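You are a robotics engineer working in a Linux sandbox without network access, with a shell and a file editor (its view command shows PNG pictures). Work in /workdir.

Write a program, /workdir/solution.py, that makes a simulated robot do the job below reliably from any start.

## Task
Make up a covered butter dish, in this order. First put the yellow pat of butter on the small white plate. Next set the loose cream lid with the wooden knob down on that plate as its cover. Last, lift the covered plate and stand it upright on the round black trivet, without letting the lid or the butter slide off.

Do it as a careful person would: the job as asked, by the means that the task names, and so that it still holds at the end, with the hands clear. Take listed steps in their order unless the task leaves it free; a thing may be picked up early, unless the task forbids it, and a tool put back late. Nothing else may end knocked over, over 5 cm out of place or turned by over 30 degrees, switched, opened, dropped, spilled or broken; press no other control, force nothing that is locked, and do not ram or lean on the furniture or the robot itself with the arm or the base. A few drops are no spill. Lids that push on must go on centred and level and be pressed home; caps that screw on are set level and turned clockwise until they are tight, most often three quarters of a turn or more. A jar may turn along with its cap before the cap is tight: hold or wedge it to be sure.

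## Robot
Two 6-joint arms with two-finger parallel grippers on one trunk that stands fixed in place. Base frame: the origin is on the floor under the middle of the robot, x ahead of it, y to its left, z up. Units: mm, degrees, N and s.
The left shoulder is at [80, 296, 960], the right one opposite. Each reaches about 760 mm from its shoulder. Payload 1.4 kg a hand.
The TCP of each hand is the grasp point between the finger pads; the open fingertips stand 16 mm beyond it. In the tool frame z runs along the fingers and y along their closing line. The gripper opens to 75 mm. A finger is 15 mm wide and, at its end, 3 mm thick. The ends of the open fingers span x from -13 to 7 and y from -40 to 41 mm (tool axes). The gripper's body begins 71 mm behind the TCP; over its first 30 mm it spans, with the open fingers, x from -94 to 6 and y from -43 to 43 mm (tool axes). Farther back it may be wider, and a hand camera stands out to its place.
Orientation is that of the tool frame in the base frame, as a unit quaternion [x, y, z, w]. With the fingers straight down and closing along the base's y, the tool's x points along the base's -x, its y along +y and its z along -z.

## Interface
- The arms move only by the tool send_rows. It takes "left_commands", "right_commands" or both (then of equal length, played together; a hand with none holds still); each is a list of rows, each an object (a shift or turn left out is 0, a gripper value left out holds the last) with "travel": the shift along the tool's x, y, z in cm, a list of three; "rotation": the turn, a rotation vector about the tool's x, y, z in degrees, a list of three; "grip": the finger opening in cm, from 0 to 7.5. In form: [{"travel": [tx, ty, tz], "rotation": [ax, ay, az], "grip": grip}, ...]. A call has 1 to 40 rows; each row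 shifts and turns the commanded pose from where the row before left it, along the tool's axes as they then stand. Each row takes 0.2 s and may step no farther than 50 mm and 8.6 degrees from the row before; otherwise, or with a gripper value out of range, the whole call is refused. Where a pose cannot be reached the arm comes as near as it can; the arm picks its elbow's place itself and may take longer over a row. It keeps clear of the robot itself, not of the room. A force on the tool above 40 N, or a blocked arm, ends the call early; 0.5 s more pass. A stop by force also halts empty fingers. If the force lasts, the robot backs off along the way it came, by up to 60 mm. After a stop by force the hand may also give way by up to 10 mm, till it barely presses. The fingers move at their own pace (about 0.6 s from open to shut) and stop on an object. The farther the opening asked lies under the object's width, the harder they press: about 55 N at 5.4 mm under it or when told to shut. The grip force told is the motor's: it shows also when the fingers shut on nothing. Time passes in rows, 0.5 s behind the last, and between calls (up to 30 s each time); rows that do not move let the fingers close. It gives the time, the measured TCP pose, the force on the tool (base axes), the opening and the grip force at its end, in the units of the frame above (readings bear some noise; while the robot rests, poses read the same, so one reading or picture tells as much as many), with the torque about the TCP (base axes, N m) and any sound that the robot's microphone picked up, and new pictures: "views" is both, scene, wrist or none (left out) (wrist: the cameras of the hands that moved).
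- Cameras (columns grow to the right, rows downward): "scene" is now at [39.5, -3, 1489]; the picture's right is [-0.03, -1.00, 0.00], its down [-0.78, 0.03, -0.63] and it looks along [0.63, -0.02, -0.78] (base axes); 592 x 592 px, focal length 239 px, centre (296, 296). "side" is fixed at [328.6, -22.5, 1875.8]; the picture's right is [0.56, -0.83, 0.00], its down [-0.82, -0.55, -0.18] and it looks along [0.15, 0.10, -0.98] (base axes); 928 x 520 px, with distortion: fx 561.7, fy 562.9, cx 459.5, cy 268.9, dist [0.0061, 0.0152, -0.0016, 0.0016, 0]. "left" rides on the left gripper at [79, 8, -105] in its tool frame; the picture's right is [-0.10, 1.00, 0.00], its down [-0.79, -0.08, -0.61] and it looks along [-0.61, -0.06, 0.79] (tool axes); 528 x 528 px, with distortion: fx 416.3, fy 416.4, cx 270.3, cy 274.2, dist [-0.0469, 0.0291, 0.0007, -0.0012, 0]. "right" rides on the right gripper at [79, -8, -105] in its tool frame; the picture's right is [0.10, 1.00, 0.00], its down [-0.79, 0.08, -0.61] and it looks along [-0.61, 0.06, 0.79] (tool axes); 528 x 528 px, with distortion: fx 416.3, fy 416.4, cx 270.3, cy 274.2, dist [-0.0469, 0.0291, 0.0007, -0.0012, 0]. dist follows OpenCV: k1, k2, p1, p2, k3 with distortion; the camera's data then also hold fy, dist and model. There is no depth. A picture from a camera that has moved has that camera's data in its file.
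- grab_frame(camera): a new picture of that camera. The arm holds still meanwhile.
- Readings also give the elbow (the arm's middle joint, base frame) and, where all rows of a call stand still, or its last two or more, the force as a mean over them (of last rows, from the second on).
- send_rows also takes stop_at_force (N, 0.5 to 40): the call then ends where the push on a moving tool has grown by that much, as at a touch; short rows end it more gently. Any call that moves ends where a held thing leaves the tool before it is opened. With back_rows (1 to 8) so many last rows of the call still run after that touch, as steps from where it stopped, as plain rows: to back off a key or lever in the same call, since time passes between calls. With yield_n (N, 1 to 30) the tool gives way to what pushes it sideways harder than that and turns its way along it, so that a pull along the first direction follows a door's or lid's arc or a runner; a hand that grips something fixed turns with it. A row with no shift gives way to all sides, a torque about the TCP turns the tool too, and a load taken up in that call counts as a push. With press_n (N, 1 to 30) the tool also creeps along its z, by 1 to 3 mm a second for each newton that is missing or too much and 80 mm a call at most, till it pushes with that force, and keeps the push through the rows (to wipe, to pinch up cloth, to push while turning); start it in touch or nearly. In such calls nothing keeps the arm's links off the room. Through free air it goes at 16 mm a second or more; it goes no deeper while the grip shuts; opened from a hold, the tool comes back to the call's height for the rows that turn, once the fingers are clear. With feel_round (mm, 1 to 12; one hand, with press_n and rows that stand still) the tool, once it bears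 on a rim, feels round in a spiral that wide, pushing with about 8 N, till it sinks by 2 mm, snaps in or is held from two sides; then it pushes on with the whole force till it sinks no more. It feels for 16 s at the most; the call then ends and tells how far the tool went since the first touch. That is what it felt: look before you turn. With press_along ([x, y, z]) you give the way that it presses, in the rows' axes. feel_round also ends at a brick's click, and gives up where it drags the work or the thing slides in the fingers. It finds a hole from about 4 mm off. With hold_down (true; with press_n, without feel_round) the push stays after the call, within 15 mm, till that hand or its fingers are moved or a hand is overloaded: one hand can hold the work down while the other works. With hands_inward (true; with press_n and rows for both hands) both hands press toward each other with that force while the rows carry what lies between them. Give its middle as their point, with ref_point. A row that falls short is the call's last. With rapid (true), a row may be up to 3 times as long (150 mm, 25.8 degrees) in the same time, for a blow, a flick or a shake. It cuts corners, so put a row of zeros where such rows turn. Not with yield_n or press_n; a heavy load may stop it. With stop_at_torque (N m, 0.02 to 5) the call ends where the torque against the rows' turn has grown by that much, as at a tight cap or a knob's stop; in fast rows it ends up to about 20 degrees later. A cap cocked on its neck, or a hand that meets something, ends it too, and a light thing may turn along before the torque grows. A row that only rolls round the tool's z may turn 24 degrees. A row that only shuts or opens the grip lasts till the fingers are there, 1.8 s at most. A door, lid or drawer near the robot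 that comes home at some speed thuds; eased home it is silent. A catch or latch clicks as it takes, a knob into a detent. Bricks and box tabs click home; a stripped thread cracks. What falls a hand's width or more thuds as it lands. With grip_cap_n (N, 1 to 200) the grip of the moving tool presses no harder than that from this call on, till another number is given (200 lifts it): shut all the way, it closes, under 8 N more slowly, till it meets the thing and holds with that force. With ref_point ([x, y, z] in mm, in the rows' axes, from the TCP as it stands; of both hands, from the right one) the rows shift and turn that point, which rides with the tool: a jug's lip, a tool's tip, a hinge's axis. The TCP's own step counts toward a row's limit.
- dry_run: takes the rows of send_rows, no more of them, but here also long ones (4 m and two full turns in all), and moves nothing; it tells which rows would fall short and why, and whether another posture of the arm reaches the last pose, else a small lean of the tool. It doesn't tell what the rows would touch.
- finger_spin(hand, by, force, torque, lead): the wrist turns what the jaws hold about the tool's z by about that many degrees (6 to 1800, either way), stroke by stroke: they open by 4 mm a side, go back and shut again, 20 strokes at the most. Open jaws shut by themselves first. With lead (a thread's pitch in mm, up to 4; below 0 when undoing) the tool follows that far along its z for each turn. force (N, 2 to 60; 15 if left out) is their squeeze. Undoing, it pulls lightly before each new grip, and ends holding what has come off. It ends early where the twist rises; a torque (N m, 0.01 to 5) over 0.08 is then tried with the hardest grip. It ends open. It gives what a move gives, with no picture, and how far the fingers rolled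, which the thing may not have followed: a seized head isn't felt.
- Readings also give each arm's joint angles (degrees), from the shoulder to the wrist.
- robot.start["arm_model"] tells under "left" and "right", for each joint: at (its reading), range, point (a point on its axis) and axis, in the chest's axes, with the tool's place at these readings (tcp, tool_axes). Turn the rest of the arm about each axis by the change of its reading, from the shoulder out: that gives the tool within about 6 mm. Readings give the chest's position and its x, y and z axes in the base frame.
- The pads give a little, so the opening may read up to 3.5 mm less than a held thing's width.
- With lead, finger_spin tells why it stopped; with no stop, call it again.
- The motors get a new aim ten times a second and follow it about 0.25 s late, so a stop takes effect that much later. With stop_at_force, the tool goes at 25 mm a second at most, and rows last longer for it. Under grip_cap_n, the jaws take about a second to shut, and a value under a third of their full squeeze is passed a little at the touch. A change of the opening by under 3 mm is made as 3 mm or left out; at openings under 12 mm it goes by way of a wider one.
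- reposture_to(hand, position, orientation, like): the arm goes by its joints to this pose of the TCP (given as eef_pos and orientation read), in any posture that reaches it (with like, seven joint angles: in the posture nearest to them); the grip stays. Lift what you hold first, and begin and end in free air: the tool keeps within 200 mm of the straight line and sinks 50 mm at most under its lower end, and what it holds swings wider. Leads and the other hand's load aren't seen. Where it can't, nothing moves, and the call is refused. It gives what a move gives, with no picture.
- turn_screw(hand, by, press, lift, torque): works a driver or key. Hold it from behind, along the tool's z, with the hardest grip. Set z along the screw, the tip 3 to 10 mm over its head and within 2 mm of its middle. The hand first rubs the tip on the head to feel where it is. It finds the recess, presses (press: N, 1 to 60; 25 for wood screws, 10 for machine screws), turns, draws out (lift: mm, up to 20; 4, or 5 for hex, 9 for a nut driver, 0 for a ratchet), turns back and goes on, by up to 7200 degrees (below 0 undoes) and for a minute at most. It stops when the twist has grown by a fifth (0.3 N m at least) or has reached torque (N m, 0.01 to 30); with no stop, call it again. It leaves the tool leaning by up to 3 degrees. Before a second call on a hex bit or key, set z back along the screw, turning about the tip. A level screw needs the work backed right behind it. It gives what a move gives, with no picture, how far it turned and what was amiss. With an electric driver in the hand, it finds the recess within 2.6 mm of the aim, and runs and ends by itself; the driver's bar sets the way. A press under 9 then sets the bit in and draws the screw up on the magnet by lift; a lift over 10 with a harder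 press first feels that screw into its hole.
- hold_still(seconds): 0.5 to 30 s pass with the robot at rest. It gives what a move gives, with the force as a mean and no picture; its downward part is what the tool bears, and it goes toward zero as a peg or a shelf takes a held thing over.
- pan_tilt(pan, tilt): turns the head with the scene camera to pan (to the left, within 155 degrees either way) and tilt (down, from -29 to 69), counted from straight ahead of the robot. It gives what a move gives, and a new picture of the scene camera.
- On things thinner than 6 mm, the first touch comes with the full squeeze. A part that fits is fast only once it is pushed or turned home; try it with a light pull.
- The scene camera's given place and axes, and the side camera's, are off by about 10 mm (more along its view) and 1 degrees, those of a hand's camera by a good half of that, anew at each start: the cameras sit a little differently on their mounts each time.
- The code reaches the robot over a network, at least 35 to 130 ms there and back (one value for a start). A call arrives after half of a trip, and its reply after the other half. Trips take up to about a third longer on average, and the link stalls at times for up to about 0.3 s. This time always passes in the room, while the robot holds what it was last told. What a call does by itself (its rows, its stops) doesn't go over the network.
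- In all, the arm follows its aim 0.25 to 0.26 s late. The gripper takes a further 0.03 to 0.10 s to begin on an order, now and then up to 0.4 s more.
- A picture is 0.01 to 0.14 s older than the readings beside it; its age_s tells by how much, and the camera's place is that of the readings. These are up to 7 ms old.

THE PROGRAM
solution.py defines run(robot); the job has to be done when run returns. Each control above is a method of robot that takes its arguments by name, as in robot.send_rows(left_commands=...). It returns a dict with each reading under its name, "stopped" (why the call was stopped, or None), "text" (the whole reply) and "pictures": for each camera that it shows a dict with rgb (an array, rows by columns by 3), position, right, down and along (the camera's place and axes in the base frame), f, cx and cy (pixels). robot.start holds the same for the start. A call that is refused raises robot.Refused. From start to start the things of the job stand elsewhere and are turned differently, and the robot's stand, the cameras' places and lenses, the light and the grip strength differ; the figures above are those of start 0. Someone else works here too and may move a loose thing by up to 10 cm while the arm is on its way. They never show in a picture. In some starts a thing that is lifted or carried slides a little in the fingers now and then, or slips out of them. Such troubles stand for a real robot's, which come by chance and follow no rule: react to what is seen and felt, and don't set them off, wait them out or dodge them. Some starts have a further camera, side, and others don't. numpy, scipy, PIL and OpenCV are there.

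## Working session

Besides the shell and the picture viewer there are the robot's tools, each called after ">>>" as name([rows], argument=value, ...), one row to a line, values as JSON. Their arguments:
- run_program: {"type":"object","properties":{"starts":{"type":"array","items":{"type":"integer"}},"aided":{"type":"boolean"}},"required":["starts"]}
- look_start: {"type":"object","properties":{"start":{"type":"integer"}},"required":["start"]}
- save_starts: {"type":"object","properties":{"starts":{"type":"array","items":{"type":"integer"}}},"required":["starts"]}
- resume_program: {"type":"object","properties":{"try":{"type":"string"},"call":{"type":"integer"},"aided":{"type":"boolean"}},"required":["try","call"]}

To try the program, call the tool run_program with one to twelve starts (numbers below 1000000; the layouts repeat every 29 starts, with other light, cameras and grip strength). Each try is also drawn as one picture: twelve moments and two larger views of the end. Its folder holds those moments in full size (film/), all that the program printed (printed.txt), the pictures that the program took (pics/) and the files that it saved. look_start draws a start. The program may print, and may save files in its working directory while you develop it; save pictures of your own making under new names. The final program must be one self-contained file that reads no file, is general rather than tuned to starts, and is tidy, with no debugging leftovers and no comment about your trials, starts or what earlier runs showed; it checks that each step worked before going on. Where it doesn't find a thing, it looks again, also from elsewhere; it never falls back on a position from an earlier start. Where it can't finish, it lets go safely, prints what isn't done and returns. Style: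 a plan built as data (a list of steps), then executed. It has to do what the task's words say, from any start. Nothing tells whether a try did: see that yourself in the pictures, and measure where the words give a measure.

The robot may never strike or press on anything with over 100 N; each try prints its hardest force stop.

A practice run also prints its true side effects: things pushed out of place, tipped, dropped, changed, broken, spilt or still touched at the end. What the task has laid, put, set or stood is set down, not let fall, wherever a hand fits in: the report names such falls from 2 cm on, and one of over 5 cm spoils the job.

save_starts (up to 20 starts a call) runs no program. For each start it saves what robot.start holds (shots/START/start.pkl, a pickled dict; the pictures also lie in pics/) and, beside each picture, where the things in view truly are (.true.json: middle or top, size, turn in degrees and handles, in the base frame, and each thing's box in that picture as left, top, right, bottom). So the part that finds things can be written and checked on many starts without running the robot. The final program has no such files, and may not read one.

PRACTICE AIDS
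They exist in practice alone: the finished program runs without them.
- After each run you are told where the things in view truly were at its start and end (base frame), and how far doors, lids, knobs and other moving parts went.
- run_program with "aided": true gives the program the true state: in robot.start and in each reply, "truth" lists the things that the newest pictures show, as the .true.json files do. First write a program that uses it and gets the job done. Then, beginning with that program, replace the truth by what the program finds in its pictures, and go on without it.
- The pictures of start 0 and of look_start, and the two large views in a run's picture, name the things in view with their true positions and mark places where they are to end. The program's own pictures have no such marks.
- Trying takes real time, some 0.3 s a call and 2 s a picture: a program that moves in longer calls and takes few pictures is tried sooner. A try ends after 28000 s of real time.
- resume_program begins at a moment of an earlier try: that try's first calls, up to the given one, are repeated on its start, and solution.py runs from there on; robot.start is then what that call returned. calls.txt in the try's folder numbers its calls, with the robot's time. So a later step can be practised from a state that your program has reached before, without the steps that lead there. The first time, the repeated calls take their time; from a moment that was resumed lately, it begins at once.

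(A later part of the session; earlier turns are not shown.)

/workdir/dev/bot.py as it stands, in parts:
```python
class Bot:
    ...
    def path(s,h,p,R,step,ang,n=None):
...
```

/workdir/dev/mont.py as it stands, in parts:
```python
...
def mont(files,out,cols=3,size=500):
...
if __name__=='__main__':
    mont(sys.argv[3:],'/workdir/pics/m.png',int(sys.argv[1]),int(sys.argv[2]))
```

>>> run_program(starts=[0,1,2,4,5,8], aided=true)

```text
start 0: the program ran to its end; ended at 56 s after 30 calls; force stops 0; side effects: none; picture: runs/004_start0/film.png
truly, at the start (base frame, mm): butter pat middle [548.0, -188.0, 921.0]; butter plate top [430.0, -11.0, 916.0], turned -93.0 degrees; lid middle [454.0, 220.0, 932.0], turned -90.0 degrees; side plate middle [430.0, -11.0, 920.0], turned -93.0 degrees; trivet top [765.0, 25.0, 928.0], turned 69.0 degrees; oven mode dial middle [324.0, -462.0, 817.0], turned to 0.0 degrees (shut 0.0, open 270.0); cherry pie middle [499.0, 470.0, 939.0], turned -90.0 degrees; baking unit top drawer middle [581.0, 140.0, 744.0], slid to 0.0 (shut 0.0, open 420.0); front left hob knob middle [488.0, -528.0, 924.0], turned to 0.0 degrees (shut 0.0, open 180.0); back left hob knob middle [488.0, -618.0, 924.0], turned to 0.0 degrees (shut 0.0, open 180.0)
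truly, at the end (base frame, mm): butter pat middle [548.0, -188.0, 921.0]; butter plate top [430.0, -11.0, 916.0], turned -93.0 degrees; lid middle [454.0, 220.0, 932.0], turned -90.0 degrees; side plate middle [430.0, -11.0, 920.0], turned -93.0 degrees; trivet top [765.0, 25.0, 928.0], turned 69.0 degrees; oven mode dial middle [324.0, -462.0, 817.0], turned to 0.0 degrees (shut 0.0, open 270.0); cherry pie middle [499.0, 470.0, 939.0], turned -90.0 degrees; white pie dish middle [499.0, 470.0, 932.0], turned -90.0 degrees; front left hob knob middle [488.0, -528.0, 924.0], turned to 0.0 degrees (shut 0.0, open 180.0); back left hob knob middle [488.0, -618.0, 924.0], turned to 0.0 degrees (shut 0.0, open 180.0); back right hob knob middle [488.0, -708.0, 924.0], turned to 0.0 degrees (shut 0.0, open 180.0); pastry strip middle [400.0, 797.0, 916.0]; oven temperature dial middle [324.0, -802.0, 817.0], turned to 0.0 degrees (shut 0.0, open 260.0); pastry strip middle [447.0, 796.0, 916.0]; front right hob knob middle [488.0, -798.0, 924.0], turned to 0.0 degrees (shut 0.0, open 180.0); pastry strip middle [491.0, 800.0, 916.0]
truly, parts that move: oven mode dial turns from 0 (shut) to 270 (open) degrees: 0 at the start, 0 to 0 on the way, 0 at the end; baking unit top drawer slides from 0 (shut) to 420 (open) mm: 0 at the start, 0 to 0 on the way, 0 at the end; front left hob knob turns from 0 (shut) to 180 (open) degrees: 0 at the start, 0 to 0 on the way, 0 at the end; back left hob knob turns from 0 (shut) to 180 (open) degrees: 0 at the start, 0 to 0 on the way, 0 at the end; back right hob knob turns from 0 (shut) to 180 (open) degrees: 0 at the start, 0 to 0 on the way, 0 at the end; front right hob knob turns from 0 (shut) to 180 (open) degrees: 0 at the start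, 0 to 0 on the way, 0 at the end; oven temperature dial turns from 0 (shut) to 260 (open) degrees: 0 at the start, 0 to 0 on the way, 0 at the end
r [1.4 0.4 4. ] rot [ 0.  -0.9 -0.5] F [0.7, -0.6, 3.9] T [-0.1, 0.11, 0.04] open 30.4 0.1 t 21.6 None []
14 back right cmd [ 342.  -80. 1022.] err [-1.  -0.9 -9.4] rot [-0.5  0.8 -0.1] F [0.1, -0.6, -2.1] T [0.02, -0.1, -0.03] open 30.4 0.0 t 22.6 None []
15 trivet right cmd [ 633.  -36. 1027.] err [-1.9  4.5 10.3] rot [ 0.8 -0.5  0.9] F [-10.9, -3.1, -3.2] T [-0.01, -0.09, 0.02] open 30.4 0.2 t 25.0 None []
16 back right cmd [ 613.  -40. 1057.] err [  6.1   1.6 -10.5] rot [-0.2  0.6 -0.2] F [5.2, 1.9, 0.1] T [0.01, -0.03, -0.01] open 75.0 0.1 t 26.3 None []
17 park right cmd [ 237. -460. 1030.] err [-3.5 -1.5  7. ] rot [ 0.2 -0.6 -0.2] F [3.9, -2.3, 5.2] T [0.04, -0.01, -0.07] open 75.0 0.1 t 31.6 None []
18 lid left cmd [ 407.  230. 1081.] err [-2.8  1.3  3.9] rot [-0.3 -0.8 -0.5] F [0.0, 0.4, -1.4] T [-0.01, -0.02, -0.06] open 75.0 0.1 t 34.2 None []
19 lid left cmd [ 434.  224. 1005.] err [-0.6 -0.8  3.1] rot [ 0.1 -0.1 -0.2] F [1.4, 0.7, 2.7] T [0.0, 0.08, -0.05] open 75.0 0.0 t 35.4 None []
20 back left cmd [ 414.  228. 1062.] err [  2.1  -0.7 -11. ] rot [0.3 1.2 0.1] F [-0.4, 0.4, -2.2] T [-0.02, -0.07, -0.05] open 75.0 0.0 t 36.4 None []
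21 plate left cmd [ 385.   27. 1057.] err [-2.8  2.2  7. ] rot [-0.1 -0.9  0.2] F [-0.5, 0.5, -0.8] T [0.08, 0.05, 0.06] open 75.0 0.1 t 38.5 None []
22 plate left cmd [411.   5. 984.] err [ 0.9 -1.9  2.6] rot [-0.4 -0.9  0.3] F [0.3, -0.1, 3.4] T [0.08, 0.09, 0.08] open 75.0 0.0 t 39.7 None []
23 back left cmd [ 391.   22. 1039.] err [ 1.1 -0.1 -6.7] rot [ 0.8  1.  -0.4] F [-5.7, 4.6, -4.3] T [-0.02, -0.08, 0.11] open 75.0 0.0 t 40.9 None []
24 rim left cmd [ 338.   66. 1033.] err [ 0.7 -1.3  1.6] rot [-0.1  0.4 -0.3] F [5.1, -0.7, 3.0] T [0.08, 0.08, -0.1] open 30.2 0.0 t 44.2 None []
25 rim left cmd [344.  61. 972.] err [ 2.6 -0.1  5.1] rot [-0.4 -1.1  0.5] F [-0.4, -0.5, 2.9] T [0.1, 0.1, -0.07] open 30.2 0.0 t 45.2 None []
26 back left cmd [ 344.   61. 1022.] err [-1.4  1.6 -9.7] rot [0.5 0.9 0.1] F [-0.3, -1.3, -2.7] T [-0.05, -0.1, 0.04] open 30.2 0.1 t 46.2 None []
27 trivet left cmd [ 629.   78. 1027.] err [-3.  -0.9 11.7] rot [-0.5 -0.7 -0.7] F [-9.3, 2.5, -2.8] T [-0.02, -0.13, 0.02] open 30.2 0.1 t 48.6 None []
28 back left cmd [ 608.   84. 1059.] err [ 5.1 -1.3 -8.8] rot [0.1 0.5 0.2] F [4.7, -1.4, 0.2] T [-0.02, -0.11, -0.02] open 75.0 0.1 t 49.9 None []
29 park left cmd [ 237.  460. 1030.] err [ 0.7 -1.   3. ] rot [ 0.2 -0.5  0.6] F [3.0, 1.2, 1.9] T [0.01, -0.06, 0.04] open 75.0 0.1 t 54.9 None []

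start 1: the program ran to its end; ended at 56 s after 30 calls; force stops 0; side effects: none; picture: runs/004_start1/film.png
truly, at the start (base frame, mm): butter pat middle [517.0, -190.0, 921.0]; butter plate top [461.0, -23.0, 916.0], turned -179.0 degrees; lid middle [489.0, 170.0, 932.0], turned -90.0 degrees; side plate middle [461.0, -23.0, 920.0], turned -179.0 degrees; trivet top [756.0, -30.0, 928.0], turned 9.0 degrees; oven mode dial middle [374.0, -512.0, 817.0], turned to 0.0 degrees (shut 0.0, open 270.0); white pie dish middle [534.0, 420.0, 932.0], turned -90.0 degrees; cherry pie middle [534.0, 420.0, 939.0], turned -90.0 degrees; front left hob knob middle [538.0, -578.0, 924.0], turned to 0.0 degrees (shut 0.0, open 180.0); baking unit top drawer middle [631.0, 90.0, 744.0], slid to 0.0 (shut 0.0, open 420.0); back left hob knob middle [538.0, -668.0, 924.0], turned to 0.0 degrees (shut 0.0, open 180.0)
truly, at the end (base frame, mm): butter pat middle [517.0, -190.0, 921.0]; butter plate top [461.0, -23.0, 916.0], turned -179.0 degrees; lid middle [489.0, 170.0, 932.0], turned -90.0 degrees; side plate middle [461.0, -23.0, 920.0], turned -179.0 degrees; trivet top [756.0, -30.0, 928.0], turned 9.0 degrees; oven mode dial middle [374.0, -512.0, 817.0], turned to 0.0 degrees (shut 0.0, open 270.0); cherry pie middle [534.0, 420.0, 939.0], turned -90.0 degrees; white pie dish middle [534.0, 420.0, 932.0], turned -90.0 degrees; front left hob knob middle [538.0, -578.0, 924.0], turned to 0.0 degrees (shut 0.0, open 180.0); pastry strip middle [435.0, 747.0, 916.0]; back left hob knob middle [538.0, -668.0, 924.0], turned to 0.0 degrees (shut 0.0, open 180.0); pastry strip middle [482.0, 746.0, 916.0]; pastry strip middle [526.0, 750.0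, 916.0]; back right hob knob middle [538.0, -758.0, 924.0], turned to 0.0 degrees (shut 0.0, open 180.0)
truly, parts that move: oven mode dial turns from 0 (shut) to 270 (open) degrees: 0 at the start, 0 to 0 on the way, 0 at the end; front left hob knob turns from 0 (shut) to 180 (open) degrees: 0 at the start, 0 to 0 on the way, 0 at the end; baking unit top drawer slides from 0 (shut) to 420 (open) mm: 0 at the start, 0 to 0 on the way, 0 at the end; back left hob knob turns from 0 (shut) to 180 (open) degrees: 0 at the start, 0 to 0 on the way, 0 at the end; back right hob knob turns from 0 (shut) to 180 (open) degrees: 0 at the start, 0 to 0 on the way, 0 at the end
r [ 2.8 -1.   5.9] rot [ 0.  -1.  -0.5] F [0.0, 0.0, 3.5] T [-0.11, 0.1, 0.02] open 30.4 0.0 t 21.8 None []
14 back right cmd [ 369.  -87. 1022.] err [-1.8 -1.3 -9. ] rot [-0.1  0.7  0.1] F [-1.3, -0.3, -3.3] T [0.03, -0.09, 0.01] open 30.4 0.0 t 22.8 None []
15 trivet right cmd [ 620.  -83. 1027.] err [-2.6  4.2  7.7] rot [ 0.7 -0.6  0.9] F [-9.5, -1.9, -2.6] T [0.02, -0.12, 0.04] open 30.4 0.2 t 24.9 None []
16 back right cmd [ 599.  -86. 1055.] err [ 5.3  1.7 -8.6] rot [-0.5  0.7 -0.4] F [5.3, 2.5, 1.0] T [0.05, -0.03, 0.0] open 75.0 0.0 t 26.3 None []
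17 park right cmd [ 237. -460. 1030.] err [-0.5 -1.2  4.1] rot [ 0.3 -0.8 -0.7] F [3.0, -1.5, 2.8] T [-0.02, -0.06, -0.04] open 75.0 0.0 t 31.1 None []
18 lid left cmd [ 432.  187. 1076.] err [-4.1 -2.3  2.4] rot [-0.4 -0.4 -0.6] F [-6.6, 1.9, -6.2] T [-0.09, -0.05, -0.12] open 75.0 0.2 t 34.3 None []
19 lid left cmd [ 465.  177. 1003.] err [ 1.1 -0.5  5.5] rot [-0.3 -0.4 -0.1] F [-3.1, 1.3, -1.0] T [-0.03, 0.1, -0.04] open 75.0 0.1 t 35.5 None []
20 back left cmd [ 440.  185. 1058.] err [  0.2   1.  -11.6] rot [0.7 0.9 0.1] F [-0.8, 0.9, -2.5] T [-0.08, -0.01, 0.0] open 75.0 0.1 t 36.5 None []
21 plate left cmd [ 415.   14. 1057.] err [-0.8 -0.2  7.8] rot [-0.2 -0.8 -0.2] F [-5.3, 4.8, -4.4] T [-0.08, -0.01, -0.02] open 75.0 0.1 t 38.4 None []
22 plate left cmd [441.  -7. 984.] err [-2.   1.1  3.8] rot [-0.   0.   0.2] F [-2.1, 2.5, -0.5] T [0.05, 0.05, 0.05] open 75.0 0.1 t 39.6 None []
23 back left cmd [ 421.    9. 1039.] err [  3.4  -2.  -16.9] rot [1.1 1.4 0.1] F [-5.9, 2.7, -5.2] T [-0.06, -0.1, 0.07] open 75.0 0.1 t 40.6 None []
24 rim left cmd [ 367.   52. 1033.] err [0.1 0.9 7.7] rot [-0.7 -0.8 -0.6] F [3.3, -2.3, 2.6] T [0.06, 0.05, -0.07] open 30.4 0.0 t 44.0 None []
25 rim left cmd [374.  47. 972.] err [0.8 0.8 6.1] rot [-0.3 -0.6  0.7] F [1.5, -1.0, 2.5] T [0.09, 0.09, -0.01] open 30.4 0.1 t 45.0 None []
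26 back left cmd [ 374.   47. 1022.] err [  0.1   1.5 -10. ] rot [0.6 0.7 0.4] F [-1.0, 0.1, -3.9] T [-0.06, -0.11, 0.05] open 30.4 0.1 t 46.0 None []
27 trivet left cmd [ 625.   32. 1027.] err [-4.3 -5.  10.3] rot [-0.8 -0.8 -0.9] F [-9.6, 2.6, -2.9] T [0.0, -0.08, -0.04] open 30.4 0.0 t 48.1 None []
28 back left cmd [ 602.   36. 1057.] err [  5.2  -1.9 -12.2] rot [0.4 0.9 0.2] F [4.3, -1.3, 0.4] T [-0.03, -0.04, 0.03] open 74.8 0.0 t 49.5 None []
29 park left cmd [ 237.  460. 1030.] err [0.8 2.  5. ] rot [-0.1 -1.   0.2] F [3.0, 1.3, 2.2] T [-0.05, -0.06, 0.02] open 74.8 0.1 t 54.7 None []

start 2: the program ran to its end; ended at 62 s after 32 calls; force stops 0; side effects: none; picture: runs/004_start2/film.png
truly, at the start (base frame, mm): butter pat middle [524.0, -120.0, 921.0]; butter plate top [470.0, 142.0, 916.0], turned -8.0 degrees; lid middle [539.0, 320.0, 932.0], turned -90.0 degrees; side plate middle [470.0, 142.0, 920.0], turned -8.0 degrees; trivet top [800.0, 57.0, 928.0], turned 120.0 degrees; oven mode dial middle [324.0, -362.0, 817.0], turned to 0.0 degrees (shut 0.0, open 270.0); front left hob knob middle [488.0, -428.0, 924.0], turned to 0.0 degrees (shut 0.0, open 180.0); baking unit top drawer middle [581.0, 240.0, 744.0], slid to 0.0 (shut 0.0, open 420.0); back left hob knob middle [488.0, -518.0, 924.0], turned to 0.0 degrees (shut 0.0, open 180.0); back right hob knob middle [488.0, -608.0, 924.0], turned to 0.0 degrees (shut 0.0, open 180.0); white pie dish middle [584.0, 570.0, 932.0], turned -90.0 degrees; cherry pie middle [584.0, 570.0, 939.0], turned -90.0 degrees; hob grate middle [724.0, -384.0, 931.0], turned -90.0 degrees
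truly, at the end (base frame, mm): butter pat middle [524.0, -120.0, 921.0]; butter plate top [552.0, 172.0, 916.0], turned -10.0 degrees; lid middle [539.0, 320.0, 932.0], turned -90.0 degrees; side plate middle [552.0, 172.0, 920.0], turned -10.0 degrees; trivet top [800.0, 57.0, 928.0], turned 120.0 degrees; oven mode dial middle [324.0, -362.0, 817.0], turned to 0.0 degrees (shut 0.0, open 270.0); front left hob knob middle [488.0, -428.0, 924.0], turned to 0.0 degrees (shut 0.0, open 180.0); back left hob knob middle [488.0, -518.0, 924.0], turned to 0.0 degrees (shut 0.0, open 180.0); back right hob knob middle [488.0, -608.0, 924.0], turned to 0.0 degrees (shut 0.0, open 180.0); oven temperature dial middle [324.0, -702.0, 817.0], turned to 0.0 degrees (shut 0.0, open 260.0); front right hob knob middle [488.0, -698.0, 924.0], turned to 0.0 degrees (shut 0.0, open 180.0); cherry pie middle [584.0, 570.0, 939.0], turned -90.0 degrees; white pie dish middle [584.0, 570.0, 932.0], turned -90.0 degrees
truly, parts that move: oven mode dial turns from 0 (shut) to 270 (open) degrees: 0 at the start, 0 to 0 on the way, 0 at the end; front left hob knob turns from 0 (shut) to 180 (open) degrees: 0 at the start, 0 to 0 on the way, 0 at the end; baking unit top drawer slides from 0 (shut) to 420 (open) mm: 0 at the start, 0 to 0 on the way, 0 at the end; back left hob knob turns from 0 (shut) to 180 (open) degrees: 0 at the start, 0 to 0 on the way, 0 at the end; back right hob knob turns from 0 (shut) to 180 (open) degrees: 0 at the start, 0 to 0 on the way, 0 at the end; oven temperature dial turns from 0 (shut) to 260 (open) degrees: 0 at the start, 0 to 0 on the way, 0 at the end; front right hob knob turns from 0 (shut) to 180 (open) degrees: 0 at the start, 0 to 0 on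 the way, 0 at the end
.] err [2.8 2.4 8.6] rot [ 0.7 -1.  -0.3] F [1.3, 2.4, 1.4] T [0.02, -0.06, -0.07] open 75.0 0.0 t 24.4 None []
16 park right cmd [ 237. -460. 1030.] err [ 3.3 -2.8  1.5] rot [0.1 0.3 0.3] F [2.4, -2.3, 1.6] T [-0.02, -0.02, -0.04] open 75.0 0.1 t 29.4 None []
17 butter left cmd [ 451.  -54. 1020.] err [-3.7  2.4  2.4] rot [-0.1 -0.2  0.2] F [-6.1, 6.6, -3.4] T [0.03, 0.1, -0.04] open 75.0 0.1 t 34.9 None []
18 butter left cmd [493. -92. 963.] err [ 2.  -1.2  3.6] rot [-0.3 -0.4 -0.1] F [-9.0, 7.1, -3.0] T [0.03, 0.0, 0.04] open 75.0 0.1 t 36.0 None []
19 back left cmd [ 461.  -63. 1006.] err [ 2.3 -2.8 -7.9] rot [ 0.4  0.4 -0.1] F [0.1, -1.1, -1.8] T [-0.11, -0.02, -0.02] open 75.0 0.0 t 37.0 None []
20 lid left cmd [ 480.  318. 1076.] err [0.6 0.4 1.3] rot [ 0.1 -0.1 -0.4] F [-2.4, -0.2, -3.0] T [-0.01, -0.08, 0.03] open 75.0 0.0 t 40.2 None []
21 lid left cmd [ 514.  319. 1003.] err [-2.2  0.3  9. ] rot [-0.  -1.1 -0.2] F [0.1, -0.6, 2.1] T [0.03, 0.08, 0.0] open 75.0 0.0 t 41.4 None []
22 back left cmd [ 488.  318. 1058.] err [  0.3  -0.9 -15.6] rot [-0.2  1.9 -0.1] F [-6.5, 0.3, -5.8] T [0.01, -0.08, -0.03] open 75.0 0.0 t 42.5 None []
23 plate left cmd [ 425.  159. 1062.] err [ 4.3 -0.   5. ] rot [-0.2 -0.7  0.7] F [8.8, -2.8, 6.0] T [-0.04, 0.05, 0.03] open 75.0 0.0 t 44.4 None []
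24 plate left cmd [451. 149. 986.] err [-0.7  1.8 10.6] rot [-0.2 -1.1  0.4] F [-3.7, 1.1, -0.7] T [-0.01, 0.06, 0.05] open 75.0 0.0 t 45.6 None []
25 back left cmd [ 432.  157. 1043.] err [  1.1   0.  -13.6] rot [0.7 1.4 0.2] F [-2.5, 1.2, -2.7] T [0.01, -0.04, 0.06] open 75.0 0.1 t 46.6 None []
26 rim left cmd [ 358.  185. 1033.] err [-0.  -0.5  5.2] rot [-0.3 -0.4 -0.9] F [3.6, -0.9, 3.4] T [0.08, 0.09, 0.05] open 30.2 0.1 t 50.0 None []
27 rim left cmd [366. 182. 972.] err [1.  0.7 3.3] rot [ 0.1 -0.7  0.3] F [1.3, -0.6, 2.3] T [0.08, 0.09, 0.07] open 30.2 0.1 t 51.0 None []
28 back left cmd [ 366.  182. 1022.] err [-1.6 -0.3 -8.7] rot [-0.   0.6 -0. ] F [0.1, -0.8, -3.9] T [0.03, -0.11, 0.01] open 30.2 0.1 t 52.0 None []
29 trivet left cmd [ 662.  102. 1027.] err [-1.2  2.7 11.5] rot [-0.3 -1.  -0.4] F [-10.0, 2.3, -2.9] T [-0.03, -0.12, -0.02] open 30.2 0.1 t 54.4 None []
30 back left cmd [ 642.  111. 1058.] err [  5.7  -2.1 -13. ] rot [0.3 1.5 0.3] F [6.2, -1.6, 0.0] T [-0.01, -0.01, -0.01] open 75.0 0.1 t 55.7 None []
31 park left cmd [ 237.  460. 1030.] err [-1.6 -1.4  3.4] rot [-0.1 -1.  -0.1] F [3.7, 1.2, 3.0] T [-0.01, -0.01, 0.08] open 75.0 0.1 t 60.7 None []

start 4: the program ran to its end; ended at 57 s after 30 calls; force stops 0; side effects: none; picture: runs/004_start4/film.png
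truly, at the start (base frame, mm): butter pat middle [480.0, -54.0, 921.0]; butter plate top [485.0, 96.0, 916.0], turned -87.0 degrees; lid middle [483.0, 270.0, 932.0], turned -90.0 degrees; side plate middle [485.0, 96.0, 920.0], turned -87.0 degrees; trivet top [772.0, 115.0, 928.0], turned 27.0 degrees; oven mode dial middle [274.0, -412.0, 817.0], turned to 0.0 degrees (shut 0.0, open 270.0); front left hob knob middle [438.0, -478.0, 924.0], turned to 0.0 degrees (shut 0.0, open 180.0); back right hob knob middle [438.0, -658.0, 924.0], turned to 0.0 degrees (shut 0.0, open 180.0); cherry pie middle [528.0, 520.0, 939.0], turned -90.0 degrees; white pie dish middle [528.0, 520.0, 932.0], turned -90.0 degrees; baking unit top drawer middle [531.0, 190.0, 744.0], slid to 0.0 (shut 0.0, open 420.0); hob grate middle [674.0, -434.0, 931.0], turned -90.0 degrees
truly, at the end (base frame, mm): butter pat middle [480.0, -54.0, 921.0]; butter plate top [485.0, 96.0, 916.0], turned -87.0 degrees; lid middle [483.0, 270.0, 932.0], turned -90.0 degrees; side plate middle [485.0, 96.0, 920.0], turned -87.0 degrees; trivet top [772.0, 115.0, 928.0], turned 27.0 degrees; oven mode dial middle [274.0, -412.0, 817.0], turned to 0.0 degrees (shut 0.0, open 270.0); front left hob knob middle [438.0, -478.0, 924.0], turned to 0.0 degrees (shut 0.0, open 180.0); back left hob knob middle [438.0, -568.0, 924.0], turned to 0.0 degrees (shut 0.0, open 180.0); back right hob knob middle [438.0, -658.0, 924.0], turned to 0.0 degrees (shut 0.0, open 180.0); cherry pie middle [528.0, 520.0, 939.0], turned -90.0 degrees; white pie dish middle [528.0, 520.0, 932.0], turned -90.0 degrees; oven temperature dial middle [274.0, -752.0, 817.0], turned to 0.0 degrees (shut 0.0, open 260.0);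 front right hob knob middle [438.0, -748.0, 924.0], turned to 0.0 degrees (shut 0.0, open 180.0); hob grate middle [674.0, -434.0, 931.0], turned -90.0 degrees
truly, parts that move: oven mode dial turns from 0 (shut) to 270 (open) degrees: 0 at the start, 0 to 0 on the way, 0 at the end; front left hob knob turns from 0 (shut) to 180 (open) degrees: 0 at the start, 0 to 0 on the way, 0 at the end; back right hob knob turns from 0 (shut) to 180 (open) degrees: 0 at the start, 0 to 0 on the way, 0 at the end; baking unit top drawer slides from 0 (shut) to 420 (open) mm: 0 at the start, 0 to 0 on the way, 0 at the end; back left hob knob turns from 0 (shut) to 180 (open) degrees: 0 at the start, 0 to 0 on the way, 0 at the end; oven temperature dial turns from 0 (shut) to 260 (open) degrees: 0 at the start, 0 to 0 on the way, 0 at the end; front right hob knob turns from 0 (shut) to 180 (open) degrees: 0 at the start, 0 to 0 on the way, 0 at the end
9.] err [1.7 1.4 5.8] rot [ 0.5 -0.5 -0.2] F [0.4, 1.2, -0.1] T [0.08, -0.08, -0.05] open 74.9 0.0 t 21.6 None []
14 park right cmd [ 237. -460. 1030.] err [ 3.9 -0.5 -1.5] rot [0.5 0.  0.4] F [1.5, 0.9, -1.0] T [0.03, -0.13, -0.02] open 74.9 0.2 t 26.1 None []
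15 butter left cmd [ 426.   -9. 1042.] err [-4.   0.4  3. ] rot [-0.2 -0.6 -0.5] F [-4.5, 4.0, -2.3] T [-0.03, 0.06, -0.05] open 74.9 0.2 t 31.0 None []
16 butter left cmd [457. -35. 973.] err [-2.6 -0.7  2.4] rot [ 0.2  0.1 -0.3] F [-4.0, 2.1, -0.2] T [0.05, 0.06, -0.03] open 74.9 0.1 t 32.2 None []
17 back left cmd [ 434.  -15. 1025.] err [  2.6  -3.6 -11.4] rot [ 0.7  0.8 -0.1] F [7.7, -7.3, 3.9] T [0.06, -0.01, -0.03] open 74.9 0.1 t 33.3 None []
18 lid left cmd [ 435.  273. 1081.] err [0.2 1.4 1. ] rot [-0.2 -0.7  0.4] F [6.1, -1.4, 3.9] T [0.03, -0.09, -0.1] open 74.9 0.0 t 35.9 None []
19 lid left cmd [ 463.  271. 1005.] err [-3.8  2.5  8.9] rot [-0.2 -0.7  0.3] F [0.3, -0.1, 2.8] T [0.05, 0.09, 0.1] open 74.9 0.1 t 37.1 None []
20 back left cmd [ 442.  273. 1062.] err [ 2.2  0.8 -4. ] rot [-0.1  0.5  0.1] F [-8.0, 0.8, -6.5] T [0.0, -0.07, 0.01] open 74.9 0.1 t 38.1 None []
21 plate left cmd [ 442.  117. 1062.] err [-1.3 -0.3  2.8] rot [-0.3  0.1 -0.2] F [-8.6, 4.7, -6.3] T [-0.02, -0.03, -0.08] open 74.9 0.1 t 39.8 None []
22 plate left cmd [466. 105. 986.] err [-0.2 -1.5  4.1] rot [-0.3 -0.3 -0.2] F [-2.6, 2.6, 0.0] T [0.0, 0.11, -0.03] open 74.9 0.0 t 41.0 None []
23 back left cmd [ 448.  114. 1043.] err [  2.3  -0.4 -18.1] rot [0.9 1.3 0.3] F [-0.7, 0.9, -3.9] T [-0.06, -0.04, -0.05] open 74.9 0.1 t 42.0 None []
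24 rim left cmd [ 377.  148. 1033.] err [-2.1 -0.7  9.5] rot [-0.1 -0.6 -0.4] F [3.0, -1.1, 2.6] T [0.04, 0.04, -0.07] open 30.4 0.1 t 45.4 None []
25 rim left cmd [384. 144. 972.] err [ 1.1 -0.6  4.5] rot [ 0.  -0.7  0.7] F [-0.7, -0.1, 2.4] T [0.08, 0.06, 0.04] open 30.4 0.1 t 46.6 None []
26 back left cmd [ 384.  144. 1022.] err [-0.7  1.1 -8.6] rot [-0.1  0.7  0.2] F [-0.3, -0.6, -3.3] T [-0.04, -0.11, 0.05] open 30.4 0.1 t 47.6 None []
27 trivet left cmd [ 631.  152. 1027.] err [-2.1 -3.  10.6] rot [-0.1 -0.8 -0.9] F [-9.6, 0.4, -2.7] T [0.01, -0.05, -0.01] open 30.4 0.0 t 49.8 None []
28 back left cmd [ 610.  154. 1058.] err [ 5.  -0.8 -9.8] rot [0.2 0.4 0.2] F [5.4, -1.5, 0.0] T [0.05, -0.06, -0.02] open 74.5 0.1 t 51.1 None []
29 park left cmd [ 237.  460. 1030.] err [-1.7  1.7  2.4] rot [-0.4 -0.4  0.5] F [4.0, 2.1, 3.6] T [0.0, -0.04, 0.06] open 74.5 0.0 t 55.5 None []

start 5: the program ran to its end; ended at 61 s after 30 calls; force stops 0; side effects: none; picture: runs/004_start5/film.png
truly, at the start (base frame, mm): butter pat middle [617.0, 20.0, 921.0]; butter plate top [432.0, 186.0, 916.0], turned 163.0 degrees; lid middle [523.0, 370.0, 932.0], turned -90.0 degrees; side plate middle [432.0, 186.0, 920.0], turned 163.0 degrees; trivet top [794.0, 168.0, 928.0], turned -163.0 degrees; back left hob knob middle [438.0, -468.0, 924.0], turned to 0.0 degrees (shut 0.0, open 180.0); front left hob knob middle [438.0, -378.0, 924.0], turned to 0.0 degrees (shut 0.0, open 180.0); back right hob knob middle [438.0, -558.0, 924.0], turned to 0.0 degrees (shut 0.0, open 180.0); oven mode dial middle [274.0, -312.0, 817.0], turned to 0.0 degrees (shut 0.0, open 270.0); oven temperature dial middle [274.0, -652.0, 817.0], turned to 0.0 degrees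 (shut 0.0, open 260.0); baking unit top drawer middle [531.0, 290.0, 744.0], slid to 0.0 (shut 0.0, open 420.0); cherry pie middle [568.0, 620.0, 939.0], turned -90.0 degrees; white pie dish middle [568.0, 620.0, 932.0], turned -90.0 degrees
truly, at the end (base frame, mm): butter pat middle [617.0, 20.0, 921.0]; butter plate top [432.0, 186.0, 916.0], turned 163.0 degrees; lid middle [523.0, 370.0, 932.0], turned -90.0 degrees; side plate middle [432.0, 186.0, 920.0], turned 163.0 degrees; trivet top [794.0, 168.0, 928.0], turned -163.0 degrees; back left hob knob middle [438.0, -468.0, 924.0], turned to 0.0 degrees (shut 0.0, open 180.0); front left hob knob middle [438.0, -378.0, 924.0], turned to 0.0 degrees (shut 0.0, open 180.0); back right hob knob middle [438.0, -558.0, 924.0], turned to 0.0 degrees (shut 0.0, open 180.0); oven mode dial middle [274.0, -312.0, 817.0], turned to 0.0 degrees (shut 0.0, open 270.0); oven temperature dial middle [274.0, -652.0, 817.0], turned to 0.0 degrees (shut 0.0, open 260.0); front right hob knob middle [438.0, -648.0, 924.0], turned to 0.0 degrees (shut 0.0, open 180.0); cherry pie middle [568.0, 620.0, 939.0], turned -90.0 degrees; white pie dish middle [568.0, 620.0, 932.0], turned -90.0 degrees; baking unit top drawer middle [531.0, 290.0, 744.0], slid to 0.0 (shut 0.0, open 420.0)
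truly, parts that move: back left hob knob turns from 0 (shut) to 180 (open) degrees: 0 at the start, 0 to 0 on the way, 0 at the end; front left hob knob turns from 0 (shut) to 180 (open) degrees: 0 at the start, 0 to 0 on the way, 0 at the end; back right hob knob turns from 0 (shut) to 180 (open) degrees: 0 at the start, 0 to 0 on the way, 0 at the end; oven mode dial turns from 0 (shut) to 270 (open) degrees: 0 at the start, 0 to 0 on the way, 0 at the end; oven temperature dial turns from 0 (shut) to 260 (open) degrees: 0 at the start, 0 to 0 on the way, 0 at the end; baking unit top drawer slides from 0 (shut) to 420 (open) mm: 0 at the start, 0 to 0 on the way, 0 at the end; front right hob knob turns from 0 (shut) to 180 (open) degrees: 0 at the start, 0 to 0 on the way, 0 at the end
.4 3.9 6.7] rot [ 0.4 -0.1 -0. ] F [0.7, 2.8, -0.3] T [0.05, -0.07, -0.02] open 75.0 0.1 t 24.1 None []
14 park right cmd [ 237. -460. 1030.] err [ 7.6 -2.5  0.1] rot [ 0.4 -0.7  0.2] F [3.2, -1.2, 2.8] T [0.04, -0.06, -0.06] open 75.0 0.1 t 29.5 None []
15 butter left cmd [ 529.   64. 1020.] err [-3.5  1.8  4.2] rot [ 0.2 -0.  -0.1] F [-8.5, 4.6, -4.1] T [-0.02, 0.02, -0.03] open 75.0 0.0 t 34.2 None []
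16 butter left cmd [579.  39. 963.] err [ 1.6 -0.9  2. ] rot [-0.1 -0.2 -0.1] F [-9.3, 4.2, -2.3] T [0.07, 0.03, 0.04] open 75.0 0.0 t 35.4 None []
17 back left cmd [ 541.   58. 1006.] err [ 6.6 -2.4 -3.2] rot [-0.3 -0.6  0.1] F [8.3, -4.7, 3.5] T [0.01, 0.03, -0.06] open 75.0 0.1 t 36.5 None []
18 lid left cmd [ 464.  361. 1076.] err [-4.  -0.2  0.1] rot [0.1 0.9 0. ] F [-6.0, -0.6, -6.4] T [0.03, -0.08, -0.06] open 75.0 0.1 t 39.4 None []
19 lid left cmd [ 498.  366. 1003.] err [-0.9  0.3  9.1] rot [ 0.3 -1.4 -0.1] F [4.9, 0.4, 3.5] T [0.03, 0.06, 0.02] open 75.0 0.1 t 40.7 None []
20 back left cmd [ 473.  362. 1058.] err [  3.5   0.2 -10.3] rot [-0.1  1.2  0.1] F [-3.9, -0.5, -3.9] T [0.02, -0.06, -0.02] open 75.0 0.1 t 41.7 None []
21 plate left cmd [ 386.  200. 1062.] err [ 3.2 -1.2  4. ] rot [-0.3 -0.4  0.3] F [6.1, -1.7, 3.0] T [-0.06, -0.03, -0.01] open 75.0 0.2 t 43.6 None []
22 plate left cmd [412. 192. 986.] err [-3.2  2.1  8.8] rot [-0.1 -0.6 -0.1] F [0.3, -0.8, 1.2] T [0.04, 0.08, 0.0] open 75.0 0.1 t 44.8 None []
23 back left cmd [ 393.  198. 1043.] err [  0.   -0.7 -13.1] rot [ 0.5  1.3 -0.3] F [-2.2, 1.4, -4.8] T [-0.06, -0.02, -0.02] open 75.0 0.1 t 45.9 None []
24 rim left cmd [ 317.  221. 1033.] err [-0.8 -0.5  4.3] rot [ 0.  -0.4 -0.2] F [0.0, 0.6, -0.1] T [-0.04, -0.03, -0.08] open 30.4 0.1 t 49.4 None []
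25 rim left cmd [325. 219. 972.] err [ 0.   2.1 -1.3] rot [ 0.2 -0.4  0.5] F [1.7, -1.9, 3.1] T [0.12, 0.12, 0.03] open 30.4 0.1 t 50.5 None []
26 back left cmd [ 325.  219. 1022.] err [-1.1  0.2 -3.9] rot [-0.2  0.2  0.1] F [-1.9, 0.6, -5.1] T [0.03, -0.03, -0.07] open 30.4 0.1 t 51.5 None []
27 trivet left cmd [ 651.  194. 1027.] err [-1.  -5.2  7.3] rot [-0.2 -0.9 -0.4] F [-11.4, 1.0, -2.6] T [0.01, -0.14, -0.03] open 30.4 0.1 t 54.2 None []
28 back left cmd [ 630.  192. 1054.] err [ 6.2  0.5 -9.8] rot [0.  0.9 0.1] F [5.5, -0.4, 0.3] T [0.02, -0.03, -0.01] open 75.0 0.0 t 55.5 None []
29 park left cmd [ 237.  460. 1030.] err [-2.   1.6  8.3] rot [ 0.1 -0.5  0.5] F [2.3, 1.8, 0.2] T [0.02, -0.08, 0.04] open 75.0 0.1 t 60.0 None []

start 8: the program ran to its end; ended at 54 s after 29 calls; force stops 0; side effects: none; picture: runs/004_start8/film.png
truly, at the start (base frame, mm): butter pat middle [537.0, -361.0, 921.0]; butter plate top [499.0, -183.0, 916.0], turned -62.0 degrees; lid middle [568.0, 20.0, 932.0], turned -90.0 degrees; side plate middle [499.0, -183.0, 920.0], turned -62.0 degrees; trivet top [770.0, -135.0, 928.0], turned -172.0 degrees; oven mode dial middle [324.0, -662.0, 817.0], turned to 0.0 degrees (shut 0.0, open 270.0); front left hob knob middle [488.0, -728.0, 924.0], turned to 0.0 degrees (shut 0.0, open 180.0); white pie dish middle [613.0, 270.0, 932.0], turned -90.0 degrees; cherry pie middle [613.0, 270.0, 939.0], turned -90.0 degrees; back left hob knob middle [488.0, -818.0, 924.0], turned to 0.0 degrees (shut 0.0, open 180.0); back right hob knob middle [488.0, -908.0, 924.0], turned to 0.0 degrees (shut 0.0, open 180.0); pastry strip middle [514.0, 597.0, 916.0]; pastry strip middle [561.0, 596.0, 916.0]; oven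 door middle [353.0, -832.0, 530.0], turned to -0.0 degrees (shut 0.0, open 88.0); baking unit top drawer middle [581.0, -60.0, 744.0], slid to 0.0 (shut 0.0, open 420.0)
truly, at the end (base frame, mm): butter pat middle [537.0, -361.0, 921.0]; butter plate top [499.0, -183.0, 916.0], turned -62.0 degrees; lid middle [568.0, 20.0, 932.0], turned -90.0 degrees; side plate middle [499.0, -183.0, 920.0], turned -62.0 degrees; trivet top [770.0, -135.0, 928.0], turned -172.0 degrees; oven mode dial middle [324.0, -662.0, 817.0], turned to 0.0 degrees (shut 0.0, open 270.0); pastry strip middle [514.0, 597.0, 916.0]; pastry strip middle [561.0, 596.0, 916.0]; front left hob knob middle [488.0, -728.0, 924.0], turned to 0.0 degrees (shut 0.0, open 180.0); pastry strip middle [605.0, 600.0, 916.0]; cherry pie middle [613.0, 270.0, 939.0], turned -90.0 degrees; white pie dish middle [613.0, 270.0, 932.0], turned -90.0 degrees; pastry strip middle [654.0, 597.0, 916.0]; back left hob knob middle [488.0, -818.0, 924.0], turned to 0.0 degrees (shut 0.0, open 180.0)
truly, parts that move: oven mode dial turns from 0 (shut) to 270 (open) degrees: 0 at the start, 0 to 0 on the way, 0 at the end; front left hob knob turns from 0 (shut) to 180 (open) degrees: 0 at the start, 0 to 0 on the way, 0 at the end; back left hob knob turns from 0 (shut) to 180 (open) degrees: 0 at the start, 0 to 0 on the way, 0 at the end; back right hob knob turns from 0 (shut) to 180 (open) degrees: 0 at the start, 0 to 0 on the way, 0 at the end; oven door turns from 0 (shut) to 88 (open) degrees: -0 at the start, -0 to -0 on the way, -0 at the end; baking unit top drawer slides from 0 (shut) to 420 (open) mm: 0 at the start, 0 to 0 on the way, 0 at the end
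 -2.1] rot [-0.4  0.6 -0. ] F [9.0, 3.0, 4.4] T [0.0, 0.01, -0.05] open 75.1 0.1 t 19.4 None []
13 plate right cmd [ 479. -188.  986.] err [-1.5 -0.9 12.3] rot [ 0.3 -0.9 -0.1] F [-0.1, 0.2, 1.3] T [-0.04, 0.06, -0.02] open 75.1 0.0 t 20.5 None []
14 back right cmd [ 459. -194. 1043.] err [  1.3  -0.  -14. ] rot [-0.4  1.4 -0. ] F [-2.4, 0.2, -4.2] T [0.02, -0.09, -0.01] open 75.1 0.0 t 21.5 None []
15 rim right cmd [ 383. -214. 1033.] err [ 0.5 -0.2  6.6] rot [ 0.3 -0.7  0.4] F [2.5, 1.2, 3.0] T [-0.07, -0.02, 0.02] open 30.5 0.1 t 24.9 None []
16 rim right cmd [ 391. -212.  972.] err [ 1.3 -0.4  3.5] rot [-0.3 -0.6 -0.5] F [0.4, 0.2, 2.4] T [-0.05, 0.12, -0.03] open 30.5 0.2 t 25.9 None []
17 back right cmd [ 391. -212. 1022.] err [-1.4 -0.3 -8.6] rot [-0.   0.4 -0.1] F [0.4, 1.5, -2.8] T [-0.03, -0.14, -0.03] open 30.5 0.0 t 26.9 None []
18 trivet right cmd [ 628. -168. 1027.] err [-2.7 -1.9  8. ] rot [ 0.3 -0.7  0.5] F [-9.0, -2.8, -2.3] T [0.01, -0.12, 0.04] open 30.5 0.0 t 28.8 None []
19 back right cmd [ 606. -174. 1055.] err [ 5.7  2.  -6.9] rot [-0.2  0.6 -0.3] F [4.2, 1.0, -0.4] T [-0.03, -0.06, 0.0] open 74.8 0.1 t 30.1 None []
20 park right cmd [ 237. -460. 1030.] err [ 0.1 -0.2  4. ] rot [-0.  -0.5  0.1] F [-0.9, -0.4, -1.0] T [0.02, -0.09, 0.02] open 74.8 0.1 t 34.3 None []
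21 lid left cmd [ 498.   59. 1064.] err [-0.7  0.   4.7] rot [-0.4 -0.7  0. ] F [-9.5, 6.4, -6.6] T [-0.07, -0.05, -0.07] open 75.1 0.0 t 38.7 None []
22 lid left cmd [538.  37. 998.] err [-2.6  0.9 -3.1] rot [ 0.3  0.6 -0.1] F [-10.2, 5.3, -4.0] T [0.01, 0.07, -0.05] open 75.1 0.0 t 39.9 None []
23 back left cmd [ 508.   53. 1047.] err [ 3.5 -2.  -5.1] rot [-0.   0.   0.1] F [2.8, -0.8, 0.5] T [-0.02, -0.04, 0.02] open 75.1 0.1 t 40.9 None []
24 rim left cmd [ 418.  -94. 1033.] err [-0.6  0.2 -1.7] rot [ 0.8  0.4 -0.1] F [4.0, -2.7, 0.7] T [0.09, 0.04, -0.05] open 29.7 0.0 t 43.6 None []
25 rim left cmd [ 424. -100.  972.] err [-0.1 -3.6 11.4] rot [-0.9 -1.3 -0. ] F [3.7, -1.7, 1.7] T [0.11, 0.1, -0.02] open 29.7 0.1 t 44.6 None []
26 back left cmd [ 424. -100. 1022.] err [ -0.6   1.9 -13.9] rot [0.9 1.2 0.1] F [1.0, -1.8, -1.7] T [0.02, -0.04, 0.05] open 29.7 0.1 t 45.6 None []
27 back left cmd [ 410.  -84. 1028.] err [ 2.9 -2.3  9.4] rot [-0.8 -1.   0.2] F [2.5, -2.5, 0.7] T [-0.06, -0.03, 0.08] open 75.1 0.1 t 46.9 None []
28 park left cmd [ 237.  460. 1030.] err [ 3.1  5.  -0.7] rot [-0.1  0.2 -0.3] F [2.1, 0.7, 2.1] T [0.01, -0.11, 0.07] open 75.1 0.0 t 52.5 None []
```

```bash
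cd /workdir/dev; cat > ds.py <<'E'
import pickle,glob,numpy as np
def frames(pattern):
    for f in sorted(glob.glob(f'/workdir/runs/{pattern}/log.pkl')):
        L=pickle.load(open(f,'rb')); last=L['start']
        for i,e in enumerate(L['log']):
            tag,r=e[:2]
            if 'left_eef_pos' in r: last=r
            for c,p in (r.get('pictures') or {}).items():
                yield dict(run=f.split('/')[-2],i=i,tag=tag,cam=c,pic=p,rep=r,read=last,start=L['start'],T={x['name']:x for x in r.get('truth',[])})
E
python3 - <<'E'
import sys; sys.path.insert(0,'/workdir/dev')
from ds import *; from mont import mont
import cv2
ims=[]
for run in ('004_start1','004_start4','004_start8','004_start5'):
    F=[f for f in frames(run) if f['cam']!='scene']
    pick=[]
    for tag,idx in (('butter',0),('lid',-2),('plate',0),('plate',1),('rim',1),('trivet',0)):
        pick.append([f for f in F if f['tag']==tag][idx])
    for f in pick:
        im=f['pic']['rgb'][...,::-1].copy(); cv2.putText(im,f"{run[-6:]} {f['tag']} {f['cam']}",(5,515),0,0.8,(0,255,255),2); ims.append(im)
mont(ims,'/workdir/pics/m.png',6,300)
E
```

```text
(no output)
```

View /workdir/pics/m.png

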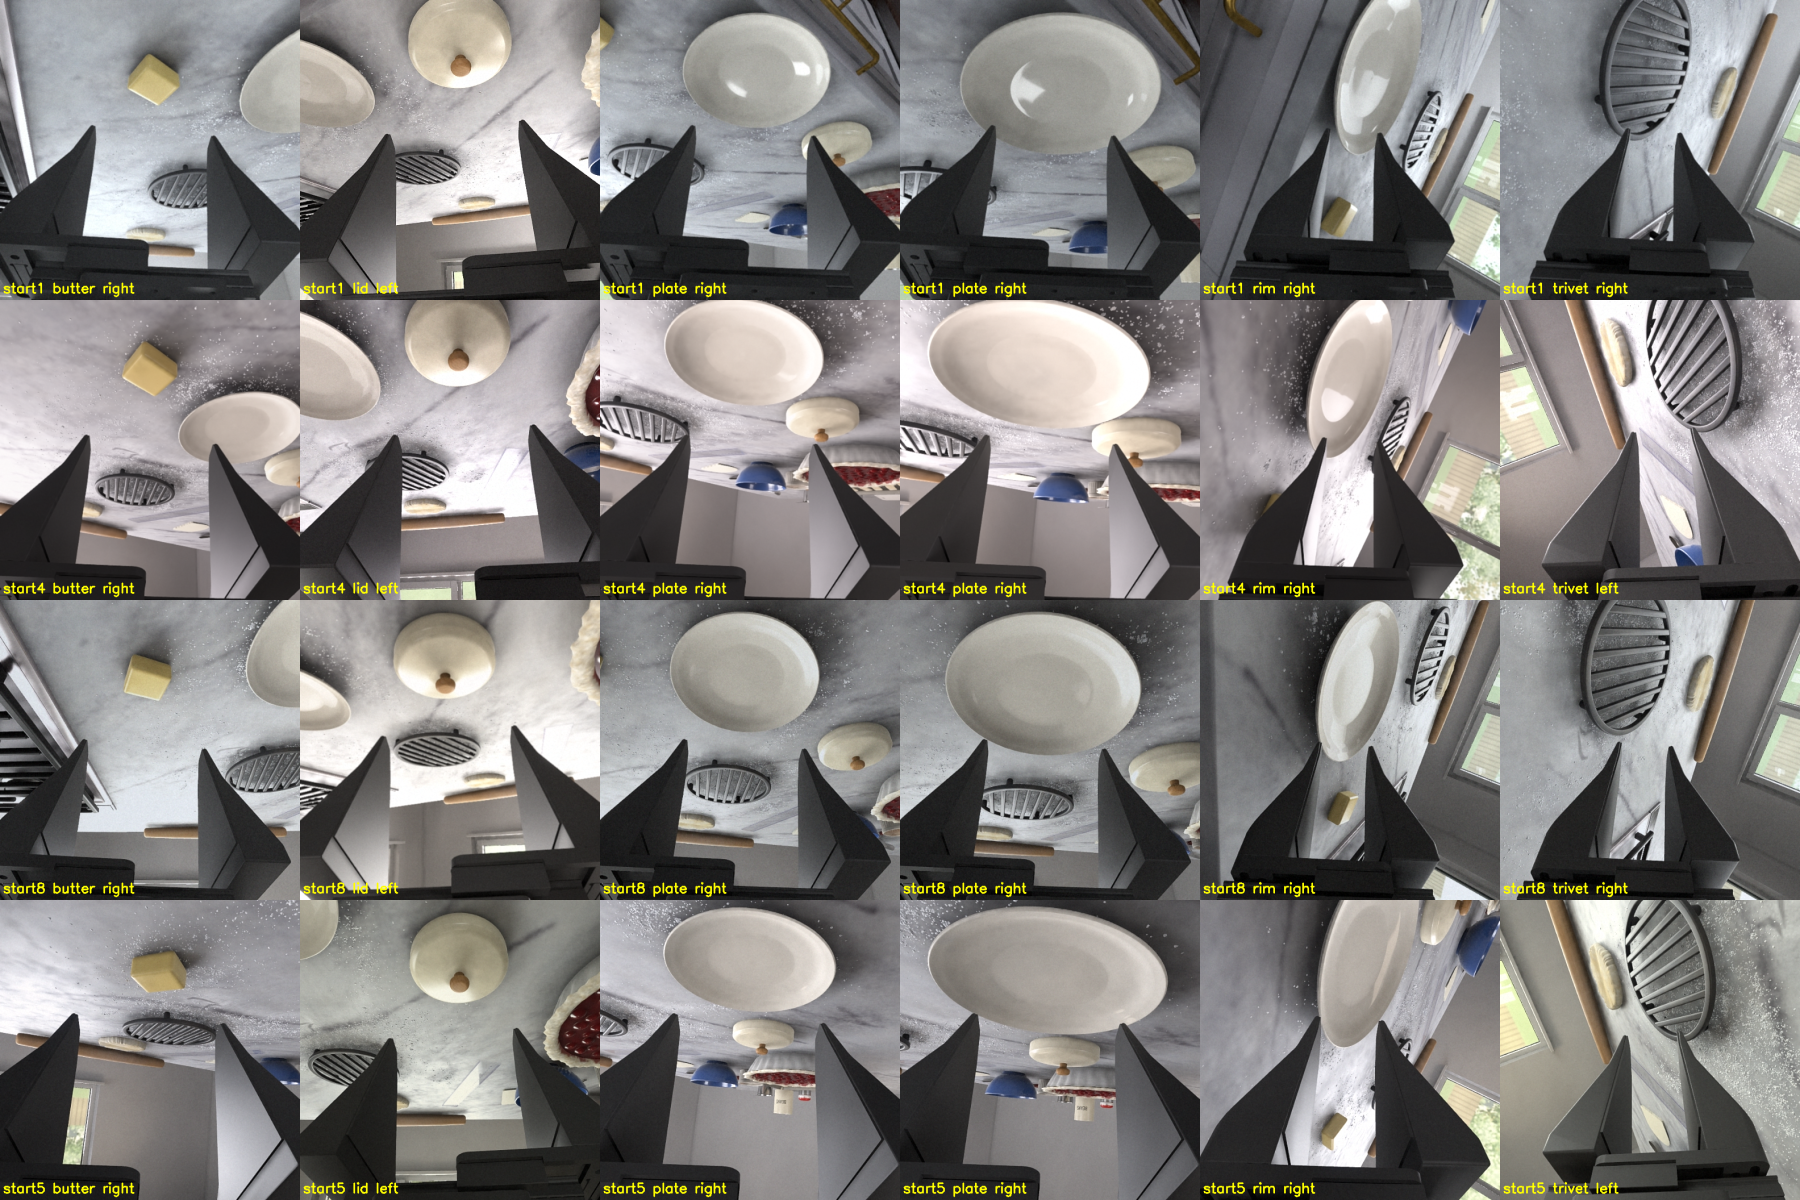

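```bash
cd /workdir/dev; python3 - <<'E'
import sys; sys.path.insert(0,'/workdir/dev')
from kin import *
for s in range(0,20,4):
    st=pickle.load(open(f'../shots/{s}/start.pkl','rb'))
    for h in ('left','right'):
        p=st['pictures'][h]; R=Rot.from_quat(st[h+'_orientation']).as_matrix()
        print(s,h,R.T@(p['position']-st[h+'_eef_pos']),(R.T@p['along']).round(3)*100,(R.T@p['right']).round(3)*100,p['f'],p['cx'],p['cy'],p['dist'])
from ds import *
ims=[]
for run in ('004_start1','004_start4','004_start5'):
  for h in ('left','right'):
    f=[f for f in frames(run) if f['cam']==h and f['tag'] in('lid','butter')][0]
    im=f['pic']['rgb'][180:340,60:480,::-1]; im=(255*(im/255.)**0.6).astype(np.uint8)
    ims.append(cv2.resize(im,None,fx=2,fy=2,interpolation=cv2.INTER_CUBIC))
cv2.imwrite('../pics/a.png',np.vstack([np.hstack(ims[i:i+2]) for i in (0,2,4)]))
E
```

```text
0 left [  79.41    6.76 -105.4 ] [-60.9  -5.8  79.1] [-9.7 99.5 -0.1] 416.3 270.3 274.2 [-0.05  0.03  0.   -0.    0.  ]
0 right [  79.85   -4.83 -104.48] [-60.8   6.   79.2] [ 9.8 99.5 -0.1] 416.3 270.3 274.2 [-0.05  0.03  0.   -0.    0.  ]
4 left [  78.99    6.69 -105.36] [-60.9  -5.9  79.1] [-9.8 99.5 -0.1] 416.3 270.3 274.2 [-0.05  0.03  0.   -0.    0.  ]
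4 right [  79.66   -5.15 -104.49] [-60.9   6.   79.1] [ 9.6 99.5 -0.1] 416.3 270.3 274.2 [-0.05  0.03  0.   -0.    0.  ]
8 left [  79.31    6.46 -105.68] [-60.8  -6.   79.2] [-9.8 99.5  0.1] 416.3 270.3 274.2 [-0.05  0.03  0.   -0.    0.  ]
8 right [  79.66   -5.16 -104.78] [-60.8   6.   79.2] [ 9.8 99.5  0. ] 416.3 270.3 274.2 [-0.05  0.03  0.   -0.    0.  ]
12 left [  79.51    6.27 -105.38] [-61.   -5.9  79.1] [-9.7 99.5 -0.1] 416.3 270.3 274.2 [-0.05  0.03  0.   -0.    0.  ]
12 right [  79.49   -5.27 -104.29] [-60.9   6.1  79.1] [ 9.9 99.5 -0.1] 416.3 270.3 274.2 [-0.05  0.03  0.   -0.    0.  ]
16 left [  79.27    6.43 -105.54] [-60.9  -6.   79.1] [-9.7 99.5  0. ] 416.3 270.3 274.2 [-0.05  0.03  0.   -0.    0.  ]
16 right [  79.6    -5.31 -104.59] [-61.   6.  79.] [ 9.8 99.5  0. ] 416.3 270.3 274.2 [-0.05  0.03  0.   -0.    0.  ]
```

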